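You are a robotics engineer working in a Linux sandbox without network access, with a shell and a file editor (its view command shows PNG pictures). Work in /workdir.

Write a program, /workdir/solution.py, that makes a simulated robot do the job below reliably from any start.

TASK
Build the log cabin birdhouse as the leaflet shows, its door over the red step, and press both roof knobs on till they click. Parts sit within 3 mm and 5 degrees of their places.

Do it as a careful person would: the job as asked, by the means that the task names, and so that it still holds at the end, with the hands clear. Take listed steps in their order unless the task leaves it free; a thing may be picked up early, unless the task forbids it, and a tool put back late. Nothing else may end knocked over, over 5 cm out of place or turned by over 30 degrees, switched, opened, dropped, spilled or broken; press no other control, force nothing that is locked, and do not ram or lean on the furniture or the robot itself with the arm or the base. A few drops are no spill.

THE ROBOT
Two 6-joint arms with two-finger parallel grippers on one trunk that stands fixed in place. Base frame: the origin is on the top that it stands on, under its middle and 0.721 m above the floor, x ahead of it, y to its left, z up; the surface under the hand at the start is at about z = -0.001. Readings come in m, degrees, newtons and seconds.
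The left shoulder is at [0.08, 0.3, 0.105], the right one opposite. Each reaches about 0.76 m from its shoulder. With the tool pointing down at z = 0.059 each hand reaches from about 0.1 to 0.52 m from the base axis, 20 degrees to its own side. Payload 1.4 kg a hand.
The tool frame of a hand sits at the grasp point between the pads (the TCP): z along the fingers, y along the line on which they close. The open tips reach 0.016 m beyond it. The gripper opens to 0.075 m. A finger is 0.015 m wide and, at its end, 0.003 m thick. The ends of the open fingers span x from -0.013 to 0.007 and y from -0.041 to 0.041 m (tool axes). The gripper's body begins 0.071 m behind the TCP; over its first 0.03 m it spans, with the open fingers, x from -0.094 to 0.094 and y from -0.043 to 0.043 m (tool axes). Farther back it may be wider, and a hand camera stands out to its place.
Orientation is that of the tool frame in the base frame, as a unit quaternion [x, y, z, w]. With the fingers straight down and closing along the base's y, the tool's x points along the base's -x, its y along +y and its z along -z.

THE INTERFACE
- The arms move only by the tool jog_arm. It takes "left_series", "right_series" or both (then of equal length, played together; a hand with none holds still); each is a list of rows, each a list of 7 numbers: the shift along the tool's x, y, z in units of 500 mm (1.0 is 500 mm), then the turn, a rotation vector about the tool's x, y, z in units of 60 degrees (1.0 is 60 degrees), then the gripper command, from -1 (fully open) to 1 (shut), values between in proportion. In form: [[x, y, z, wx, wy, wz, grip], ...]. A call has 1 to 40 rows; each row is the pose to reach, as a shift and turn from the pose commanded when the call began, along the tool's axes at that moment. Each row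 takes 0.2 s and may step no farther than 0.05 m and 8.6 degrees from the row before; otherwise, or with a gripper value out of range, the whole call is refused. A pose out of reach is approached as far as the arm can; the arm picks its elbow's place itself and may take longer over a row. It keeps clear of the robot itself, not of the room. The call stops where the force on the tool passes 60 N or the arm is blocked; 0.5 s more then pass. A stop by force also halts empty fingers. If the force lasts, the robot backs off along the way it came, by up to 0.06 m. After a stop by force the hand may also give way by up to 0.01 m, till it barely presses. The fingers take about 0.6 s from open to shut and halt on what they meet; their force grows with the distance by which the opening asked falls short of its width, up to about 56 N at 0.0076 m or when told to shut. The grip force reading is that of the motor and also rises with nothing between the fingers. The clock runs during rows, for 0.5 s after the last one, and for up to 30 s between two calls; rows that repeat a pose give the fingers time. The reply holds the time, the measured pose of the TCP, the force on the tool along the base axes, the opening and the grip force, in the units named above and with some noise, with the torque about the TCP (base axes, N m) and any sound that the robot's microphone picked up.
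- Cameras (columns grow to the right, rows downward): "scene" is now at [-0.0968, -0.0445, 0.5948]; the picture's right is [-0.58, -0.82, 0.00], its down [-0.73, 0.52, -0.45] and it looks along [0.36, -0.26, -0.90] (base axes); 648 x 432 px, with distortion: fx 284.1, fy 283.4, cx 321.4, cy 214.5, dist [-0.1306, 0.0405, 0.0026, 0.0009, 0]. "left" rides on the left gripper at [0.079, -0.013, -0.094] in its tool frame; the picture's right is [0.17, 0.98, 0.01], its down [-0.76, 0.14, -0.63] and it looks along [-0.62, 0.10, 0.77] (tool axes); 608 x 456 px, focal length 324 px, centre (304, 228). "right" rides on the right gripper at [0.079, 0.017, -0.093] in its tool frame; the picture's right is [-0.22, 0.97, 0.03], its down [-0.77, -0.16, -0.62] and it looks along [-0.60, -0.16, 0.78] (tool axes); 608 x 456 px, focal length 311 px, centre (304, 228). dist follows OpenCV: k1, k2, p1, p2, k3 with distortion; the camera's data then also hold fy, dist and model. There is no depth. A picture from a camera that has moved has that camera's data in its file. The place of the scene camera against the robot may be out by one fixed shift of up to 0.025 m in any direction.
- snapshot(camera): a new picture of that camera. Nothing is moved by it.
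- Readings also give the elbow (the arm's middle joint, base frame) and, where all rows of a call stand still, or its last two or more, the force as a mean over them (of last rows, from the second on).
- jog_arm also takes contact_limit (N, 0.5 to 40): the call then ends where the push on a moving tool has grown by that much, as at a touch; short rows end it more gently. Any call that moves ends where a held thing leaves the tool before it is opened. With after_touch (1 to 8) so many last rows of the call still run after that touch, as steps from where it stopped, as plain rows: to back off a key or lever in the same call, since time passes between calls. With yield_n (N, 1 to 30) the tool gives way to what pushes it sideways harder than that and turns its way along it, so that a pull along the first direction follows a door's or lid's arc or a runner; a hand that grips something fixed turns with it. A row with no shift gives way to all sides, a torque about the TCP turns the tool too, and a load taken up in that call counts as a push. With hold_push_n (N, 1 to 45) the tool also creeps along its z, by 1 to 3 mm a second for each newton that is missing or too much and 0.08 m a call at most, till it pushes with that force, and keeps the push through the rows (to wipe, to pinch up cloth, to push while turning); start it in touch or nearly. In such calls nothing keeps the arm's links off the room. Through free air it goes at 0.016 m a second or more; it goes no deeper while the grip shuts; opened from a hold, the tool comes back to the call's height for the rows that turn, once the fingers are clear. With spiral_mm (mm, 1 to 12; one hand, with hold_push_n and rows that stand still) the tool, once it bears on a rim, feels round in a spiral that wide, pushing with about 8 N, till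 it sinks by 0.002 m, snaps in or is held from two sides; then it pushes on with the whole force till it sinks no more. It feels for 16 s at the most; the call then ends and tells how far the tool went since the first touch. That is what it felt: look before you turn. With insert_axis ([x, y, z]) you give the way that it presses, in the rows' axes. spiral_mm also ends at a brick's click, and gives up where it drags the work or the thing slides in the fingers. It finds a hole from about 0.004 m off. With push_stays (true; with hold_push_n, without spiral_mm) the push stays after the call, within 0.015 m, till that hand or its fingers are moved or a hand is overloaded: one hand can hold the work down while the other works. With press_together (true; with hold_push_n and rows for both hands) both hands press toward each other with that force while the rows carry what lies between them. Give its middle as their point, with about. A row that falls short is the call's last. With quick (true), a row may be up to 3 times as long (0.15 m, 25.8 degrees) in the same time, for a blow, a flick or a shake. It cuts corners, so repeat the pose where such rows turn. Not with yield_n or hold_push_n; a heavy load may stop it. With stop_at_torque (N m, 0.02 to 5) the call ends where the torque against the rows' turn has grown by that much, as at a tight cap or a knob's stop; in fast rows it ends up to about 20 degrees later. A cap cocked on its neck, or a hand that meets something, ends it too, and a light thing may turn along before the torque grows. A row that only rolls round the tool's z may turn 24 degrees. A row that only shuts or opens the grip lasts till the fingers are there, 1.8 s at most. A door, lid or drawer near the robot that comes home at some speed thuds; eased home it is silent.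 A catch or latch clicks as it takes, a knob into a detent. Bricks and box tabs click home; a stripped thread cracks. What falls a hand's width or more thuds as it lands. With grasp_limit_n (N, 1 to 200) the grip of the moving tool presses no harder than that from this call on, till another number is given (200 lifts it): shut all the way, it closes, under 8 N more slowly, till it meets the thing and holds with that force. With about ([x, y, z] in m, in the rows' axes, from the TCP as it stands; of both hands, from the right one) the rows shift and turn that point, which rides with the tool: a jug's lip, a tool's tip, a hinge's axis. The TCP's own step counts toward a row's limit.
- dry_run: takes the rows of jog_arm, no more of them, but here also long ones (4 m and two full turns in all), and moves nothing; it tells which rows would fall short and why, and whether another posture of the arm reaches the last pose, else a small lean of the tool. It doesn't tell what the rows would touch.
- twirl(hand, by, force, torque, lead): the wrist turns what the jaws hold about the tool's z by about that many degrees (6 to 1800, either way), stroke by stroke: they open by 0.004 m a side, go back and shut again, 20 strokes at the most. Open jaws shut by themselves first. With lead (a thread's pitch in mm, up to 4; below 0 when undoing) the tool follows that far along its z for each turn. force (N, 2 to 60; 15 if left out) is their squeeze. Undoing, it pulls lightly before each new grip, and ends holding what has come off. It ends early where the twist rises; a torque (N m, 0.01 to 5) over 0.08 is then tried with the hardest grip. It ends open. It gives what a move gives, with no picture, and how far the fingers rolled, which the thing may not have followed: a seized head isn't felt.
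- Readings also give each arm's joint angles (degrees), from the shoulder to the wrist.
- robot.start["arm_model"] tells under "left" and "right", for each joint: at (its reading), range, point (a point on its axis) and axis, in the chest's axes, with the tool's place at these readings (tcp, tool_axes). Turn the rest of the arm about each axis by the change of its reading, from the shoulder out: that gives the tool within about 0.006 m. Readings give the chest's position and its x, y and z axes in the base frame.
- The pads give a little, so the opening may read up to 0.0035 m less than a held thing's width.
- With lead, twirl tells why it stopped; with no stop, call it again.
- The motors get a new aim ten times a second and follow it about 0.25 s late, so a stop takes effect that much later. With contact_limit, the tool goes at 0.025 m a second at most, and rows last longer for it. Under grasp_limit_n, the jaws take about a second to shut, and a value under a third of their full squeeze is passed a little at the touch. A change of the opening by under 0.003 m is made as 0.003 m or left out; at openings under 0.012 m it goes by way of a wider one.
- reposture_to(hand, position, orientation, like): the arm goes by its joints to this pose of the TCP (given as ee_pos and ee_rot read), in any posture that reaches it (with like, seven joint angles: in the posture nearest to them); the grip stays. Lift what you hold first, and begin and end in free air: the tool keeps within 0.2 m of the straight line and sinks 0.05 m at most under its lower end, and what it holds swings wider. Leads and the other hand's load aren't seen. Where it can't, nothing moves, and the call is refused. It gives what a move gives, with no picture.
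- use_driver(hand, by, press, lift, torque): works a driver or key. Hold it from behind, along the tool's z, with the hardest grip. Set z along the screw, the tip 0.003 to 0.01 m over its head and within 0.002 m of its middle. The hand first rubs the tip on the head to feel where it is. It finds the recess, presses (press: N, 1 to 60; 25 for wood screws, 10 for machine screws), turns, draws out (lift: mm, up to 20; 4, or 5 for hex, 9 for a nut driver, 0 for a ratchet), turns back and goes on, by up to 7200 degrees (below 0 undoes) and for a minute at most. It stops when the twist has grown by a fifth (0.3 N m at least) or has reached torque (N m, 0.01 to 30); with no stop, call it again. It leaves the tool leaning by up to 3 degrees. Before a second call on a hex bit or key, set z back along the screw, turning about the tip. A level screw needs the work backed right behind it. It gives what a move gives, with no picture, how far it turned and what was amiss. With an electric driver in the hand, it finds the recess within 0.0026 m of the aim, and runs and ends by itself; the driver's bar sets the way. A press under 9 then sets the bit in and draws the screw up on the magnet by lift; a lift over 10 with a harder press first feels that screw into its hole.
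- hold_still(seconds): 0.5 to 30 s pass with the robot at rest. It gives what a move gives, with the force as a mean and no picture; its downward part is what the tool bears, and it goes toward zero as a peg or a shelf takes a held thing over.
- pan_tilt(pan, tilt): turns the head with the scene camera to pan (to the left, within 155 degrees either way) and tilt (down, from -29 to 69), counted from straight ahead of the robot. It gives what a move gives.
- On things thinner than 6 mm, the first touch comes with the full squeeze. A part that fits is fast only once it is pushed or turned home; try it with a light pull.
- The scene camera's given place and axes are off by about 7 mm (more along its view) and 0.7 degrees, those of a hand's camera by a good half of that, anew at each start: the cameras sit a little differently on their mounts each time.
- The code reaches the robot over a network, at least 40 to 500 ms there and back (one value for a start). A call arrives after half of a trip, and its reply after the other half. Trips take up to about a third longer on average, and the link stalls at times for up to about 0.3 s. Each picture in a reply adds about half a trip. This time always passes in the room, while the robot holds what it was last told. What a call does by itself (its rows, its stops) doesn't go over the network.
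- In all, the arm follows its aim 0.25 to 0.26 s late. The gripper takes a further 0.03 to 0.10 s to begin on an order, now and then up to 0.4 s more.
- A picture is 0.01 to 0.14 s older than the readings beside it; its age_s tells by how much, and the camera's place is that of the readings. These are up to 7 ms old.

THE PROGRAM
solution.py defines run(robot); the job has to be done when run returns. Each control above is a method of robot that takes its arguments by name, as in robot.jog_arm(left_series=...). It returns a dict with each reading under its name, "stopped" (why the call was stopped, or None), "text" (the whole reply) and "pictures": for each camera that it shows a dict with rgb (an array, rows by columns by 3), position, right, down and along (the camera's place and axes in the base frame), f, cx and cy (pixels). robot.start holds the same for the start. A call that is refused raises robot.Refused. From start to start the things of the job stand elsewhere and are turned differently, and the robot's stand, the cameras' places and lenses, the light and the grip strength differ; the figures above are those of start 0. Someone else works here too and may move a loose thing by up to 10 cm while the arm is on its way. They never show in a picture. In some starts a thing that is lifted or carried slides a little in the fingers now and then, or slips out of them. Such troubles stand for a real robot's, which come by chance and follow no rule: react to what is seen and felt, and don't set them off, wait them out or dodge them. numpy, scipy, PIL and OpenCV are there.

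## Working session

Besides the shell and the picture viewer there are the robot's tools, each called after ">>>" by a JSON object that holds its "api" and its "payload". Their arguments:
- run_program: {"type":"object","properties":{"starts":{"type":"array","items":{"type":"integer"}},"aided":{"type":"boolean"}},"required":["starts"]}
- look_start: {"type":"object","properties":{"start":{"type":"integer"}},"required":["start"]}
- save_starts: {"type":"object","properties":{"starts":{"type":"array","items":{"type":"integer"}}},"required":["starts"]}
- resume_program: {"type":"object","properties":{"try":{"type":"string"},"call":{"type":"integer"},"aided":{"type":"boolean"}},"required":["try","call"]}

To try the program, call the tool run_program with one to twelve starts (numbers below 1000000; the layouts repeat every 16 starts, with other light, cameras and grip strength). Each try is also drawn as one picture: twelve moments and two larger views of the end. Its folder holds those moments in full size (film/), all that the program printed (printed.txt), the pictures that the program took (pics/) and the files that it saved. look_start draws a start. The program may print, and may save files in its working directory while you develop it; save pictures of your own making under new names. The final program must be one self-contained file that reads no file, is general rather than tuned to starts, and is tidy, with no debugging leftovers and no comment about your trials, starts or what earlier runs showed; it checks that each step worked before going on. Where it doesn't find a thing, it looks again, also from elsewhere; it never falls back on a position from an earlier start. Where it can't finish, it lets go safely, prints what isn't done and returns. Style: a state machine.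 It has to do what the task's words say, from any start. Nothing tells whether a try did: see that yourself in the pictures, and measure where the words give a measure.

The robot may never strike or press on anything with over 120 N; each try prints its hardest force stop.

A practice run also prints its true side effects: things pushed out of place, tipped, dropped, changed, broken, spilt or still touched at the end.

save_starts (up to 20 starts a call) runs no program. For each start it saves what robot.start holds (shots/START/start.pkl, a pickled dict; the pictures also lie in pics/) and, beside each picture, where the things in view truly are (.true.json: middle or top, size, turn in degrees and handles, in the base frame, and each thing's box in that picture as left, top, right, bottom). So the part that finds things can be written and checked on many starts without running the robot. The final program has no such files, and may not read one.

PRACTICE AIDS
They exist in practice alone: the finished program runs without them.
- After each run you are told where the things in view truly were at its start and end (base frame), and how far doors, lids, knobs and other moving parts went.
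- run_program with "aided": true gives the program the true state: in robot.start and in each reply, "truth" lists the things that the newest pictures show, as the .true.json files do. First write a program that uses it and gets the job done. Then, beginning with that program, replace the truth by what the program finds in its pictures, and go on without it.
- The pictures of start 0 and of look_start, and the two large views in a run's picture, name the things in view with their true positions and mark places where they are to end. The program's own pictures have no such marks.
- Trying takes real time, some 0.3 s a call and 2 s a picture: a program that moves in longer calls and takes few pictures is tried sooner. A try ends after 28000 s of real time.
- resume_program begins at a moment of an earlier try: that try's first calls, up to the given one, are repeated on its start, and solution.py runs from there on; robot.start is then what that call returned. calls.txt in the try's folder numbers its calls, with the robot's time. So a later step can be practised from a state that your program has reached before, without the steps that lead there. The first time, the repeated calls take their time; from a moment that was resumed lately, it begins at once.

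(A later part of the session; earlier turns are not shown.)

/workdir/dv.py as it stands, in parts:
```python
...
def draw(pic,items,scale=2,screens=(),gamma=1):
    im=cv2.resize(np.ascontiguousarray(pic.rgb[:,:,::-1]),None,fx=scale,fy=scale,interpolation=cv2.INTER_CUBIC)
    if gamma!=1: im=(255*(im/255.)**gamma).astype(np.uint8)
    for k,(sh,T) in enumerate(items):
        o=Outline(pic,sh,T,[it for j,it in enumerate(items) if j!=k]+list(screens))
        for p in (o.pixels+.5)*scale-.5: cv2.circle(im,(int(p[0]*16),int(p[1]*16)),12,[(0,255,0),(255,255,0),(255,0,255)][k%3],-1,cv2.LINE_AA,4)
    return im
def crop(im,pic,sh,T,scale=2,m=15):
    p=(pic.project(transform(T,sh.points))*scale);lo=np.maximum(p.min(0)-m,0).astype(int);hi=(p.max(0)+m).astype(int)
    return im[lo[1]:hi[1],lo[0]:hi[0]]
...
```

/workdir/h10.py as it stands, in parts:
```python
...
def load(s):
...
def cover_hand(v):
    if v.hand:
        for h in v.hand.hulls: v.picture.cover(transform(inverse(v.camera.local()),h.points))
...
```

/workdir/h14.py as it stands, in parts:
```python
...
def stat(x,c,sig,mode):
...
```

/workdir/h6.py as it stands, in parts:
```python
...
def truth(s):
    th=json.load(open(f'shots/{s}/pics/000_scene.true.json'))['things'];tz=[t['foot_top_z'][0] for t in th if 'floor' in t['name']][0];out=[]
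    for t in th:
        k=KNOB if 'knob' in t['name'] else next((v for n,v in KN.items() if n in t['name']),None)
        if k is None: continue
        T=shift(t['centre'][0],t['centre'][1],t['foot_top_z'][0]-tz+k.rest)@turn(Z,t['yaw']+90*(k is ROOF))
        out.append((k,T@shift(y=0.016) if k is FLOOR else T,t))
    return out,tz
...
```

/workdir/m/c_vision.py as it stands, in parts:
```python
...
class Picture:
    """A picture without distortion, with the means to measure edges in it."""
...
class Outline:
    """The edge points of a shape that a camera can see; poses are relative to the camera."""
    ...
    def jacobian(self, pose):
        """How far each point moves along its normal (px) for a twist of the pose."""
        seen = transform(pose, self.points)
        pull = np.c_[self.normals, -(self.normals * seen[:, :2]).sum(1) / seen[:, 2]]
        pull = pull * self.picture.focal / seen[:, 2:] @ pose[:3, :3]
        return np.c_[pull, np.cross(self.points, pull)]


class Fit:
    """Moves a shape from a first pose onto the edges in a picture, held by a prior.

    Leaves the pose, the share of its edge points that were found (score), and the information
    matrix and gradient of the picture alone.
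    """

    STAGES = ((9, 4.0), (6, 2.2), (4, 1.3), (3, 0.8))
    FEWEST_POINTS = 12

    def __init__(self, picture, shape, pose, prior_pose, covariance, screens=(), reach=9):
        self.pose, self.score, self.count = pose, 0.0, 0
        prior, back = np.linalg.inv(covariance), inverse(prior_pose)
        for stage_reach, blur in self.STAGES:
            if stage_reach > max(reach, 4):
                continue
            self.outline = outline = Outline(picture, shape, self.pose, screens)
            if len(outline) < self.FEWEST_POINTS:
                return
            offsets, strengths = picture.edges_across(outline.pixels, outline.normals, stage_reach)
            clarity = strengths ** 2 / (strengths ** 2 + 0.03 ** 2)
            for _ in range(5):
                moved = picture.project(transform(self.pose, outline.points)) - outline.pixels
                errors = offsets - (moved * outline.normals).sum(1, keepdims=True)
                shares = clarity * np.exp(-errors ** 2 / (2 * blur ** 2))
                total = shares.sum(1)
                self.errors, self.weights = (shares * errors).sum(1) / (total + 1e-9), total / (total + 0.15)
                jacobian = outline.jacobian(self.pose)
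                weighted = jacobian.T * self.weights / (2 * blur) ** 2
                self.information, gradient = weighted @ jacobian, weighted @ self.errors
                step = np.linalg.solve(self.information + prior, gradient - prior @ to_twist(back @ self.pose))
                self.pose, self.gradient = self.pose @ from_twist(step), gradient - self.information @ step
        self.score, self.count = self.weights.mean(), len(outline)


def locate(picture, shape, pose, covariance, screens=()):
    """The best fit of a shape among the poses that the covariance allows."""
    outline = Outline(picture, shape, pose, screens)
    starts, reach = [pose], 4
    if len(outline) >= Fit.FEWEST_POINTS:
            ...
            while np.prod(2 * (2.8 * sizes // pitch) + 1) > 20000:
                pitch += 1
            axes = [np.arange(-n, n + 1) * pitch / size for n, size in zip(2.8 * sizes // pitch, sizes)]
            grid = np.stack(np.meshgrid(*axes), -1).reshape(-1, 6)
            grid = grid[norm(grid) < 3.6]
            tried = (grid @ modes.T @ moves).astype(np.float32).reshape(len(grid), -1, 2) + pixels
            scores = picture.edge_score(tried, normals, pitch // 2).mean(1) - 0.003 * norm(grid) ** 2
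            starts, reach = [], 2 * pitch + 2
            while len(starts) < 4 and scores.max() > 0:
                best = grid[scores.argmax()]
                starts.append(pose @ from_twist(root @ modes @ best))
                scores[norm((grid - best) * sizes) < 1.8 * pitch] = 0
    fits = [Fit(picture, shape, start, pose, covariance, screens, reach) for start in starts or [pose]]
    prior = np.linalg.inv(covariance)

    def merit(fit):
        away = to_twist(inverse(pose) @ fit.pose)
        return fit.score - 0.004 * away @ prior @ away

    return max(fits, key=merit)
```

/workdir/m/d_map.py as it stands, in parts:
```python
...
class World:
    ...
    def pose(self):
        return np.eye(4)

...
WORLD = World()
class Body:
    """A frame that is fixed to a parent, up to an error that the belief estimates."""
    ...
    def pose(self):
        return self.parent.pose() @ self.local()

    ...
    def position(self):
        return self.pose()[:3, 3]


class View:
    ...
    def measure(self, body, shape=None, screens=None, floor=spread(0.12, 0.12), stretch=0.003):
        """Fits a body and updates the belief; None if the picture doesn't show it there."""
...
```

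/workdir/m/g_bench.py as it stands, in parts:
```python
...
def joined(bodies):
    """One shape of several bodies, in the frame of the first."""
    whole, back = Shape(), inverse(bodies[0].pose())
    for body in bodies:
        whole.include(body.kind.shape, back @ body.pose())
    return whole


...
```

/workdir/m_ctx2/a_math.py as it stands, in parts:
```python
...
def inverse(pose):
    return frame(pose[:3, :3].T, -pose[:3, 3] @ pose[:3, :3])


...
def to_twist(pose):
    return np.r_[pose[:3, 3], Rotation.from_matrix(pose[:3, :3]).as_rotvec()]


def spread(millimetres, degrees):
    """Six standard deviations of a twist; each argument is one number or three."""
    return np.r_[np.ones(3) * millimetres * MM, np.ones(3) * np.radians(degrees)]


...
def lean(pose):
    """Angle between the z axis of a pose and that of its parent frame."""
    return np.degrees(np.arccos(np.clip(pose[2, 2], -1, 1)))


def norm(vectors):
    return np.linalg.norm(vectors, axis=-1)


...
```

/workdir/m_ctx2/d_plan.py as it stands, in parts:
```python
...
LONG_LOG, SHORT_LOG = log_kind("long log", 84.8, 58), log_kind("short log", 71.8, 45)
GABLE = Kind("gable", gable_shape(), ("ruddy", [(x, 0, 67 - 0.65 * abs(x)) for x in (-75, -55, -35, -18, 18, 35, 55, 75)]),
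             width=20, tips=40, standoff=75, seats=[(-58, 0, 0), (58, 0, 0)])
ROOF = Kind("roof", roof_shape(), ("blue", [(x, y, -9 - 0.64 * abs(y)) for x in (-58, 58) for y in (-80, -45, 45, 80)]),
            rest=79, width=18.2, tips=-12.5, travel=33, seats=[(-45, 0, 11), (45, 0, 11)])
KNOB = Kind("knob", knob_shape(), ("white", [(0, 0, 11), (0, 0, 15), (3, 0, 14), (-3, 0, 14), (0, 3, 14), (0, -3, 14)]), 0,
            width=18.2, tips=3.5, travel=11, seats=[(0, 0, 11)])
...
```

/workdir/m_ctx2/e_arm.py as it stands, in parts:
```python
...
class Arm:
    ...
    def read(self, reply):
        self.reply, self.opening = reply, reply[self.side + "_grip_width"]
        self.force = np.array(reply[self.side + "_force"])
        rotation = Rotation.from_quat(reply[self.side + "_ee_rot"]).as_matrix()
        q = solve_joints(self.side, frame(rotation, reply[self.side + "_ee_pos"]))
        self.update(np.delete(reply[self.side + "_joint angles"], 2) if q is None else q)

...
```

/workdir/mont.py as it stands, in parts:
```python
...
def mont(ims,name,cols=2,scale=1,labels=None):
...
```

```bash
cd /workdir && cat > h15.py <<'E'
from h14 import *
for kn in('gable','short log','long log','knob','floor','roof'):
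  for mode,c,sig in(('min',.03,.8),('mix',.03,.8),('min',.03,.6)):
    o=[x for x in R if x['kind']==kn and not(x['s']==19 and kn=='long log')]
    if kn=='knob':
        KN={16:[(266,93)],17:[(306,-95),(379,-109)],18:[(296,156),(248,122)],19:[(295,116),(276,-92)],20:[(95,-155),(395,-81)],21:[(102,125),(295,176)],22:[(224,195),(20,129)],24:[(179,145)],25:[(145,-9),(252,96)],27:[(271,151),(136,105)],30:[(221,171)]}
        for x in o: x['ok']=next((i for i,p in enumerate(KN[x['s']]) if np.hypot(*(x['pose'][:2,3]*1000-p))<15),-1)
    else:
        for x in o:
            if x['near'][1]==kn and x['near'][0]<.03 and x['ok']<0: x['ok']=-2
    best={}
    for x in o:
        x['m']=stat(x,c,sig,mode)
        if x['ok']>=0: best[x['s'],x['ok']]=max(best.get((x['s'],x['ok']),0),x['m'])
    print(kn[:4],mode,sig,len(best),'T',(np.sort(list(best.values()))[:7]*100).astype(int),'med',int(np.median(list(best.values()))*100),'F',*['%d(%d,%s%d,c%d)'%(x['m']*100,x['s'],x['near'][1][:2],x['near'][0]*1000,x['parts'][1]*100) for x in sorted([x for x in o if x['ok']==-1],key=lambda x:-x['m'])[:5]],'| near',[int(x['m']*100) for x in sorted([x for x in o if x['ok']==-2],key=lambda x:-x['m'])[:4]])
E
python h15.py
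```

```text
gabl min 0.8 22 T [25 44 55 58 61 62 65] med 70 F 36(30,lo28,c58) 36(19,lo16,c54) 35(16,lo20,c52) 35(24,lo46,c39) 33(20,lo29,c47) | near [37, 36, 34, 33]
gabl mix 0.8 22 T [33 50 57 65 65 66 68] med 75 F 41(24,lo46,c39) 41(19,lo16,c54) 40(20,sh28,c45) 39(24,lo70,c36) 39(18,lo2,c50) | near [42, 40, 39, 38]
gabl min 0.6 22 T [21 40 49 51 55 58 61] med 67 F 30(19,lo16,c54) 29(16,lo20,c52) 29(30,lo28,c58) 29(21,lo26,c60) 28(20,sh28,c45) | near [28, 28, 27, 27]
shor min 0.8 65 T [50 51 56 57 58 58 59] med 69 F 43(19,lo13,c74) 43(21,lo5,c72) 41(19,lo15,c67) 41(20,lo18,c60) 41(18,lo11,c63) | near [62, 42, 42, 40]
shor mix 0.8 65 T [59 60 62 63 64 65 65] med 74 F 55(21,lo17,c41) 55(30,lo13,c72) 54(20,lo18,c60) 54(20,lo8,c63) 54(21,lo5,c72) | near [66, 50, 49, 48]
shor min 0.6 65 T [46 46 47 51 51 52 53] med 64 F 38(21,lo5,c72) 36(19,lo13,c74) 35(24,lo15,c64) 34(20,lo18,c60) 34(18,lo11,c63) | near [55, 37, 35, 35]
long min 0.8 55 T [20 32 34 38 39 42 49] med 68 F 64(16,sh16,c62) 64(18,sh12,c61) 61(30,sh10,c51) 61(30,sh13,c74) 56(27,sh12,c63) | near [63, 57, 50, 43]
long mix 0.8 55 T [30 38 40 44 46 55 56] med 72 F 68(18,sh12,c61) 66(16,sh16,c62) 66(30,sh10,c51) 65(30,sh13,c74) 63(20,sh15,c65) | near [68, 65, 53, 50]
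long min 0.6 55 T [13 25 26 31 32 38 43] med 63 F 56(18,sh12,c61) 54(16,sh16,c62) 53(30,sh13,c74) 52(30,sh10,c51) 49(20,sh15,c65) | near [54, 52, 42, 37]
knob min 0.8 18 T [46 47 48 49 52 55 55] med 57 F 41(17,sh59,c83) 39(21,sh69,c63) 38(21,sh68,c70) 37(24,ro413,c73) 37(18,ga343,c62) | near []
knob mix 0.8 18 T [51 54 54 56 59 60 60] med 61 F 44(17,sh59,c83) 42(21,sh69,c63) 41(18,ga343,c62) 40(21,sh68,c70) 40(24,ro442,c34) | near []
knob min 0.6 18 T [42 42 43 44 45 51 51] med 53 F 34(17,sh59,c83) 33(21,sh68,c70) 32(21,sh69,c63) 31(24,ro413,c73) 30(17,sh65,c96) | near []
floo min 0.8 8 T [42 59 59 69 69 74 80] med 69 F 34(16,sh3,c25) 31(30,lo16,c20) 31(30,lo10,c100) 31(25,fl54,c75) 30(18,sh44,c100) | near [33, 32, 31, 31]
floo mix 0.8 8 T [55 64 65 71 73 77 81] med 72 F 38(16,sh3,c25) 35(30,lo16,c20) 34(16,sh25,c100) 34(30,lo10,c100) 32(16,sh27,c100) | near [44, 43, 42, 42]
floo min 0.6 8 T [31 53 53 62 62 67 76] med 62 F 27(16,sh3,c25) 24(30,lo16,c20) 24(30,lo10,c100) 24(25,fl54,c75) 23(18,sh44,c100) | near [27, 26, 25, 25]
roof min 0.8 9 T [67 70 71 72 76 77 82] med 76 F 41(21,sh116,c67) 40(21,sh195,c25) 37(21,sh190,c50) 35(21,sh105,c62) 34(21,sh213,c50) | near [67, 25, 24, 23]
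roof mix 0.8 9 T [72 74 76 78 81 81 84] med 81 F 45(21,sh195,c25) 44(21,sh116,c67) 40(21,sh190,c50) 39(21,sh105,c62) 36(21,sh213,c50) | near [72, 39, 29, 27]
roof min 0.6 9 T [57 59 62 68 70 72 74] med 70 F 33(21,sh116,c67) 32(21,sh195,c25) 28(21,sh105,c62) 27(21,sh190,c50) 25(21,sh213,c50) | near [60, 19, 19, 18]
```

```bash
cd /workdir && cat > t4.py <<'E'
from h14 import *
__name__='x';exec(open('h10.py').read())
o=[x for x in R if x['kind']=='long log' and x['ok']<0 and x['near'][1]=='short log'];o.sort(key=lambda x:-stat(x,.03,.8,'min'));ims=[]
g=[x for x in R if x['kind']=='gable' and x['ok']>=0 and x['s'] in(22,25)];g.sort(key=lambda x:-stat(x,.03,.8,'min'))
seen=set();g=[x for x in g if (x['s'],x['ok']) not in seen and not seen.add((x['s'],x['ok']))]
for x in o[:4]+g:
    print(x['s'],x['cam'],x['tag'],'z %.0f'%(x['pose'][2,3]*1000),'lean %.1f'%lean(x['pose']),np.array(x['parts']),'%.2f'%stat(x,.03,.8,'min'))
    e=[e for e in pickle.load(open(f"runs/010_start{x['s']}/log.pkl",'rb')) if e['cam']==x['cam'] and e['tag']==x['tag']][0]
    pic=Picture(dict(e['data'],rgb=cv2.imdecode(e['data']['png'],1)[:,:,::-1].copy()));sh=(LONG_LOG if x['kind'][0]=='l' else GABLE).shape
    ims.append(cv2.resize(crop(draw(pic,[(sh,x['rel'])]),pic,sh,x['rel'],m=40),(330,300)))
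mont(ims,'v/a.png',4)
E
python t4.py
```

```text
16 right (32, 0.25) z 10 lean 1.6 [0.78 0.62 0.95 1.  ] 0.65
18 left (25, 0.25) z 13 lean 1.7 [0.81 0.62 0.91 0.94] 0.65
30 right (32, 0.25) z 13 lean 1.4 [0.8  0.52 1.   1.  ] 0.61
30 left (50, 0.25) z 11 lean 1.8 [0.78 0.75 1.   1.  ] 0.61
22 right (60, 0.25) z 6 lean 0.4 [0.85 0.46 0.69 0.85] 0.79
25 right (32, 0.25) z 5 lean 0.2 [0.74 0.39 1.   1.  ] 0.56
25 right (60, 0.25) z 6 lean 0.4 [0.72 0.38 0.98 1.  ] 0.45
22 right (60, 0.25) z 5 lean 1.3 [0.66 0.41 1.   1.  ] 0.26
```

View /workdir/v/a.png

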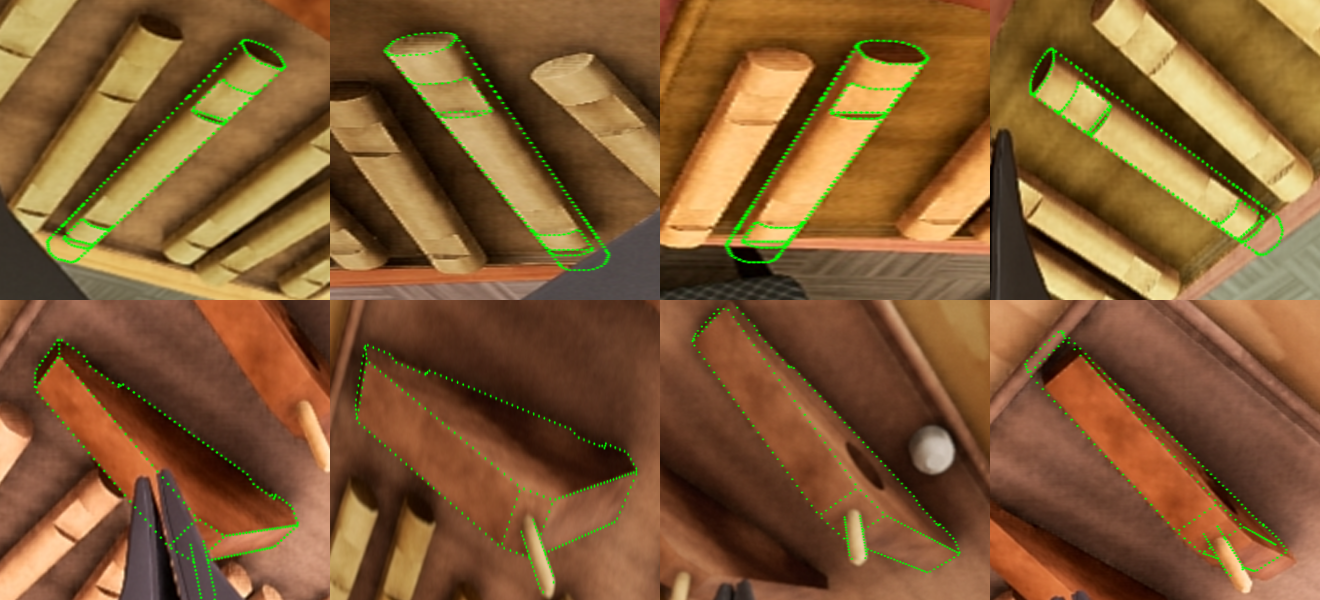

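```bash
cd /workdir && python - <<'E'
p='/workdir/m/c_vision.py';s=open(p).read()
s=s.replace('''    Leaves the pose, the share of its edge points that were found (score), and the information
    matrix and gradient of the picture alone.
''','''    Leaves the pose, the information matrix and gradient of the picture alone, and three marks from
    0 to 1: score for all edges, match for the worst side in view, merit for the worst side of all.
''')
s=s.replace('''self.pose, self.score, self.count = pose, 0.0, 0''','''self.pose, self.count = pose, 0
        self.score = self.match = self.merit = 0.0''')
s=s.replace('''        self.score, self.count = self.weights.mean(), len(outline)
''','''        self.score, self.count = self.weights.mean(), len(outline)
        bearing = jacobian[:, :2] ** 2 / (norm(jacobian[:, :2])[:, None] ** 2 + 1e-9)
        sides = np.hstack([bearing * (outline.points[:, :2] > 0), bearing * (outline.points[:, :2] < 0)])
        found, wanted = shares.max(1) @ sides, sides.sum(0)
        self.merit = (found / (wanted + 2)).min()
        self.match = ((found + 2) / (wanted + 3)).min()
''')
s=s.replace('''        return fit.score - 0.004 * away @ prior @ away

    return max(fits, key=merit)''','''        return (2 * fit.score + fit.match) / 3 - 0.004 * away @ prior @ away

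    return max(fits, key=worth)''').replace('    def merit(fit):','    def worth(fit):')
s=s.replace("while len(starts) < 4 and","while len(starts) < 2 + pitch and")
open(p,'w').write(s)
E
cat > h16.py <<'E'
__name__='x';exec(open('h10.py').read())
for s in map(int,sys.argv[1:]):
    row=[]
    for i in range(5):
        b,L,view,r=load(s);tr,tz=truth(s)
        e=[e for e in L if e['cam']=='left' and e['tag'][1]==.25 or e['cam']=='right' and e['tag'] in((32,.25),(4,.25))][i]
        b.things+=[Body(b.belief,WORLD,T,spread(1.5,[.2,.2,.5] if k is not ROOF else 1.5),k) for k,T,_ in tr]
        v=view(e);cover_hand(v);sh=[x for x in b.things if Outline(v.picture,x.kind.shape,inverse(v.camera.pose())@x.pose()).share>.2 and x.kind is not KNOB and norm(x.position()-v.camera.position())<.6]
        c0=v.camera.pose();t=time.time();v.GOOD_SCORE=0;f=v.measure(sh[0],joined(sh),[],spread(1,.4)) if sh else None
        arm=b.left if e['cam']=='left' else b.right
        if f: row.append('%s%d n%d %d/%d %s %.1fs'%(e['cam'][0],e['tag'][0],len(sh),f.score*100,f.match*100,(to_twist(inverse(c0)@v.camera.pose())*U)[3:].round().astype(int),time.time()-t))
    print(s,*row,sep=' | ')
E
export OMP_NUM_THREADS=1 OPENBLAS_NUM_THREADS=1; (python h16.py 16 17 18 19 20 21 & python h16.py 22 24 25 27 29 30; wait)
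```

```text
16 | r32 n9 78/56 [-1  0  0] 0.9s | r4 n6 80/66 [-1  0  0] 0.7s | l25 n7 80/75 [ 1  1 -1] 0.5s | l50 n9 80/71 [ 2  1 -1] 0.9s | l75 n9 79/56 [ 2  1 -1] 0.8s
17 | r32 n8 77/64 [ 1 -2 -1] 0.8s | r4 n7 78/63 [ 1 -1  0] 0.6s | l25 n3 77/42 [ 0 -1  0] 0.2s | l50 n5 68/33 [ 0 -1  0] 0.3s | l75 n4 74/47 [0 0 0] 0.2s
18 | r32 n9 80/68 [ 1  0 -3] 1.0s | r4 n7 70/38 [ 1  1 -2] 0.9s | l25 n7 82/74 [ 0 -3  0] 0.6s | l50 n8 79/63 [ 1 -3  0] 0.9s | l75 n7 80/67 [ 1 -3  0] 0.6s
19 | r32 n9 79/66 [ 1  3 -3] 0.9s | r4 n3 80/66 [ 0  3 -2] 0.4s | l25 n7 81/74 [-1  0  2] 0.5s | l50 n7 80/68 [-1  0  2] 0.8s | l75 n8 78/66 [-1  0  2] 0.5s
20 | r32 n8 82/72 [-1 -1  3] 0.7s | r4 n9 81/66 [-1 -1  3] 0.9s | l25 n3 81/65 [-2 -2 -1] 0.2s | l50 n3 78/66 [-2 -2 -1] 0.2s | l75 n6 75/69 [-1 -1 -1] 0.3s
21 | r32 n9 81/70 [ 2  2 -2] 1.1s | r4 n7 83/77 [ 2  2 -1] 0.8s | l25 n8 78/70 [ 1 -1  0] 0.7s | l50 n8 78/68 [1 0 0] 0.9s | l75 n7 79/70 [2 0 0] 0.6s
22 | r32 n8 80/62 [0 0 0] 1.0s | r4 n6 82/64 [0 0 0] 0.7s | l25 n7 79/63 [0 1 0] 0.6s | l50 n9 78/61 [0 1 1] 1.0s | l75 n6 80/67 [0 1 1] 0.5s
24 | r32 n8 81/47 [ 0  1 -5] 0.8s | r4 n8 81/66 [ 0  1 -4] 0.8s | l25 n7 79/65 [-2 -1  1] 0.6s | l50 n9 77/64 [-1 -1  1] 1.0s | l75 n9 75/66 [-1 -1  2] 0.9s
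25 | r32 n8 72/44 [ 0  0 -1] 0.9s | r4 n5 77/63 [ 0  0 -1] 0.6s | l25 n7 80/69 [1 0 2] 0.5s | l50 n9 76/60 [1 0 2] 1.0s | l75 n7 76/64 [2 0 3] 0.6s
27 | r32 n9 79/64 [-2  3  1] 1.0s | r4 n7 78/54 [-3  3  1] 0.8s | l25 n8 79/65 [ 2 -2  1] 0.6s | l50 n8 70/50 [ 2 -1  1] 0.8s | l75 n7 81/76 [ 3 -1  2] 0.6s
29 | r32 n9 79/67 [ 4 -4  0] 0.9s | r4 n8 68/36 [ 4 -3  0] 1.0s | l25 n8 72/55 [0 1 0] 0.6s | l50 n6 64/38 [0 1 0] 0.5s | l75 n7 72/61 [0 2 1] 0.6s
30 | r32 n10 75/24 [ 0  0 -5] 1.2s | r4 n9 80/72 [-1  0 -5] 1.0s | l25 n9 80/72 [1 0 3] 0.8s | l50 n9 76/64 [1 0 3] 0.9s | l75 n8 81/75 [1 0 3] 0.7s
```

```bash
cd /workdir && cat > t5.py <<'E'
__name__='x';exec(open('h10.py').read())
s=29;ims=[]
for i in (1,3):
        b,L,view,r=load(s);tr,tz=truth(s)
        e=[e for e in L if e['cam']=='left' and e['tag'][1]==.25 or e['cam']=='right' and e['tag'] in((32,.25),(4,.25))][i]
        b.things+=[Body(b.belief,WORLD,T,spread(1.5,[.2,.2,.5] if k is not ROOF else 1.5),k) for k,T,_ in tr]
        v=view(e);cover_hand(v);sh=[x for x in b.things if Outline(v.picture,x.kind.shape,inverse(v.camera.pose())@x.pose()).share>.2 and x.kind is not KNOB and norm(x.position()-v.camera.position())<.6]
        v.GOOD_SCORE=0;f=v.measure(sh[0],joined(sh),[],spread(1,.4))
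        ims.append(draw(v.picture,[(joined(sh),f.pose)],1.3)[:420])
mont(ims,'v/a.png',2);print(tr[0][2],tz)
E
python t5.py
```

```text
{'name': 'birdhouse floor', 'centre': [0.398, -0.323, 0.009], 'size': [0.19, 0.192, 0.026], 'yaw': -12.0, 'tilt': 0, 'foot_top_z': [-0.004, 0.022], 'box': [302, 114, 397, 190]} -0.004
```

View /workdir/v/a.png

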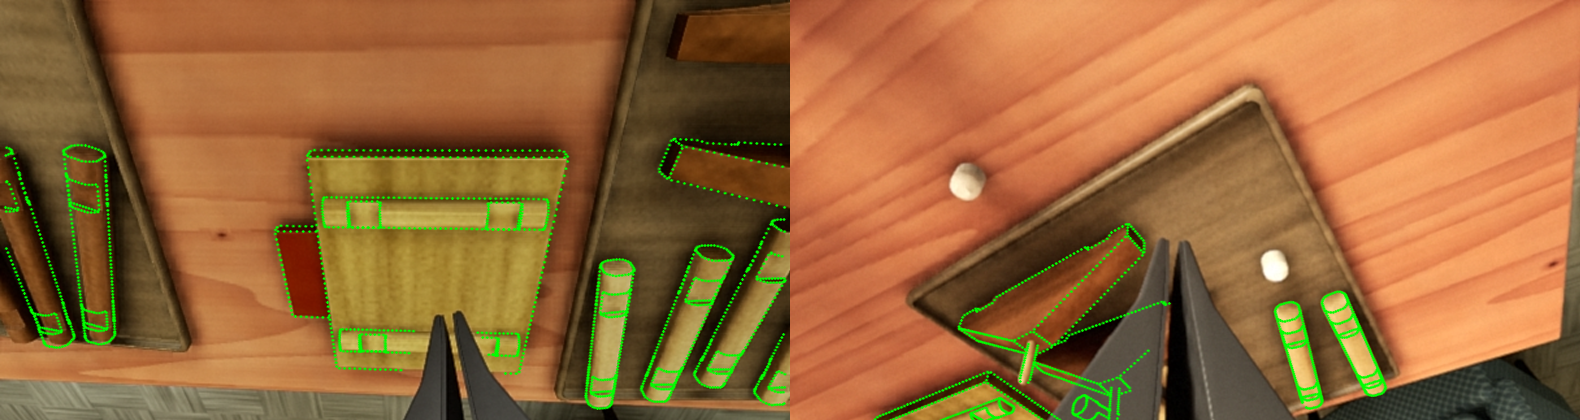

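```bash
cd /workdir && cat > t6.py <<'E'
import pickle,numpy as np
for s in (0,16,18,21,25,27,29,30,48,1000,54321):
    r=pickle.load(open(f'shots/{s}/start.pkl','rb'))
    print(s,[(c[0],round(d['f']),d['cx'],d['cy'],d.get('model'),d.get('dist'),d['rgb'].shape[:2]) for c,d in r['pictures'].items()])
E
python t6.py; python - <<'E'
import json
a=json.load(open('/workdir/shots/29/pics/000_scene.true.json'))['things']
print([(t['name'][:5],t['centre'][:2],t['yaw'],t['size'][:2]) for t in a][:8])
E
```

```text
0 [('s', 284, 321.4, 214.5, 'radial', array([-0.1306,  0.0405,  0.0026,  0.0009,  0.    ]), (432, 648)), ('r', 311, 304.0, 228.0, None, None, (456, 608)), ('l', 324, 304.0, 228.0, None, None, (456, 608))]
16 [('s', 312, 321.7, 209.8, 'radial', array([-0.0959,  0.0443,  0.0002, -0.002 ,  0.    ]), (432, 648)), ('r', 321, 304.0, 228.0, None, None, (456, 608)), ('l', 340, 304.0, 228.0, None, None, (456, 608))]
18 [('s', 353, 327.2, 216.5, 'radial', array([-0.0858,  0.0166,  0.0005,  0.0009,  0.    ]), (432, 648)), ('r', 345, 304.0, 228.0, None, None, (456, 608)), ('l', 383, 304.0, 228.0, None, None, (456, 608))]
21 [('s', 340, 320.8, 222.7, 'radial', array([-1.154e-01,  3.730e-02, -1.000e-04, -1.600e-03,  0.000e+00]), (432, 648)), ('r', 380, 304.0, 228.0, None, None, (456, 608)), ('l', 386, 304.0, 228.0, None, None, (456, 608))]
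25 [('s', 346, 327.3, 222.2, 'radial', array([-0.0675,  0.0068,  0.0002, -0.0006,  0.    ]), (432, 648)), ('r', 374, 304.0, 228.0, None, None, (456, 608)), ('l', 359, 304.0, 228.0, None, None, (456, 608))]
27 [('s', 304, 325.7, 224.4, 'radial', array([-0.0732,  0.0358, -0.0004,  0.0007,  0.    ]), (432, 648)), ('r', 361, 304.0, 228.0, None, None, (456, 608)), ('l', 367, 304.0, 228.0, None, None, (456, 608))]
29 [('s', 347, 341.6, 217.7, 'radial', array([-0.0814,  0.0098, -0.0016,  0.0009,  0.    ]), (432, 648)), ('r', 331, 304.0, 228.0, None, None, (456, 608)), ('l', 362, 304.0, 228.0, None, None, (456, 608))]
30 [('s', 323, 323.4, 218.1, 'radial', array([-0.1237,  0.0254,  0.0008, -0.0023,  0.    ]), (432, 648)), ('r', 341, 304.0, 228.0, None, None, (456, 608)), ('l', 317, 304.0, 228.0, None, None, (456, 608))]
48 [('s', 360, 327.2, 208.2, 'radial', array([-0.0803,  0.0273,  0.0011,  0.0003,  0.    ]), (432, 648)), ('r', 310, 304.0, 228.0, None, None, (456, 608)), ('l', 319, 304.0, 228.0, None, None, (456, 608))]
1000 [('s', 366, 332.3, 223.6, 'radial', array([-0.0741,  0.0111, -0.0011, -0.0004,  0.    ]), (432, 648)), ('r', 332, 304.0, 228.0, None, None, (456, 608)), ('l', 348, 304.0, 228.0, None, None, (456, 608))]
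54321 [('s', 354, 317.7, 207.8, 'radial', array([-0.0994,  0.0347, -0.0014, -0.    ,  0.    ]), (432, 648)), ('r', 345, 304.0, 228.0, None, None, (456, 608)), ('l', 343, 304.0, 228.0, None, None, (456, 608))]
[('birdh', [0.398, -0.323], -12.0, [0.19, 0.192]), ('long ', [0.271, -0.775], -13.0, [0.17, 0.02]), ('long ', [0.275, -0.738], -13.0, [0.17, 0.02]), ('short', [0.483, -0.179], -2.0, [0.144, 0.02]), ('short', [0.482, -0.125], -8.0, [0.144, 0.02]), ('long ', [0.303, -0.689], 158.0, [0.17, 0.02]), ('long ', [0.314, -0.643], 160.0, [0.17, 0.02]), ('short', [0.47, -0.083], -9.0, [0.144, 0.02])]
```

```bash
cd /workdir && cat > t7.py <<'E'
__name__='x';exec(open('h10.py').read())
for s in (29,18,21):
        b,L,view,r=load(s);tr,tz=truth(s)
        e=[e for e in L if e['cam']=='right' and e['tag']==(4,.25)][0]
        b.things+=[Body(b.belief,WORLD,T,spread(1.5,[.2,.2,.5] if k is not ROOF else 1.5),k) for k,T,_ in tr]
        v=view(e);cover_hand(v);sh=[x for x in b.things if Outline(v.picture,x.kind.shape,inverse(v.camera.pose())@x.pose()).share>.6 and x.kind is not KNOB and norm(x.position()-v.camera.position())<.6]
        v.GOOD_SCORE=0;f=v.measure(sh[0],None,[],spread(.1,.1));cam=sh[0].pose()@inverse(f.pose)
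        print(s,sh[0].kind.name,'%.2f'%f.score)
        for x in sh[1:]:
            g=locate(v.picture,x.kind.shape,inverse(cam)@x.pose(),cov([4,4,4],[1,1,2]));print('  ',x.kind.name,x.position()*1000,((cam@g.pose)[:3,3]-x.position())*1000,'%.2f'%g.score)
E
python t7.py
```

```text
29 floor 0.79
   short log [ 483.  -179.    15.7] [ 0.   -0.58 -0.17] 0.80
   short log [ 482.  -125.    15.7] [-0.29 -0.22  0.27] 0.83
   short log [470.  -83.   15.7] [ 0.3  -0.14 -0.47] 0.84
   short log [500.  -36.   15.7] [ 0.23  0.69 -0.21] 0.81
   long log [ 332.  -551.    15.7] [-0.15  0.14 -0.38] 0.83
18 floor 0.81
   short log [396.  -81.   15.7] [-1.42  0.19 -0.69] 0.82
   long log [ 323.  -452.    15.7] [0.11 0.06 1.32] 0.83
21 floor 0.84
   long log [ 428.  -523.    15.7] [-0.97  0.8  -0.51] 0.85
   long log [ 419.  -475.    15.7] [-0.6   0.79 -0.46] 0.83
   long log [ 395.  -434.    15.7] [-1.11  0.85 -0.22] 0.84
   long log [ 388.  -382.    15.7] [-0.23  0.14 -0.56] 0.84
```

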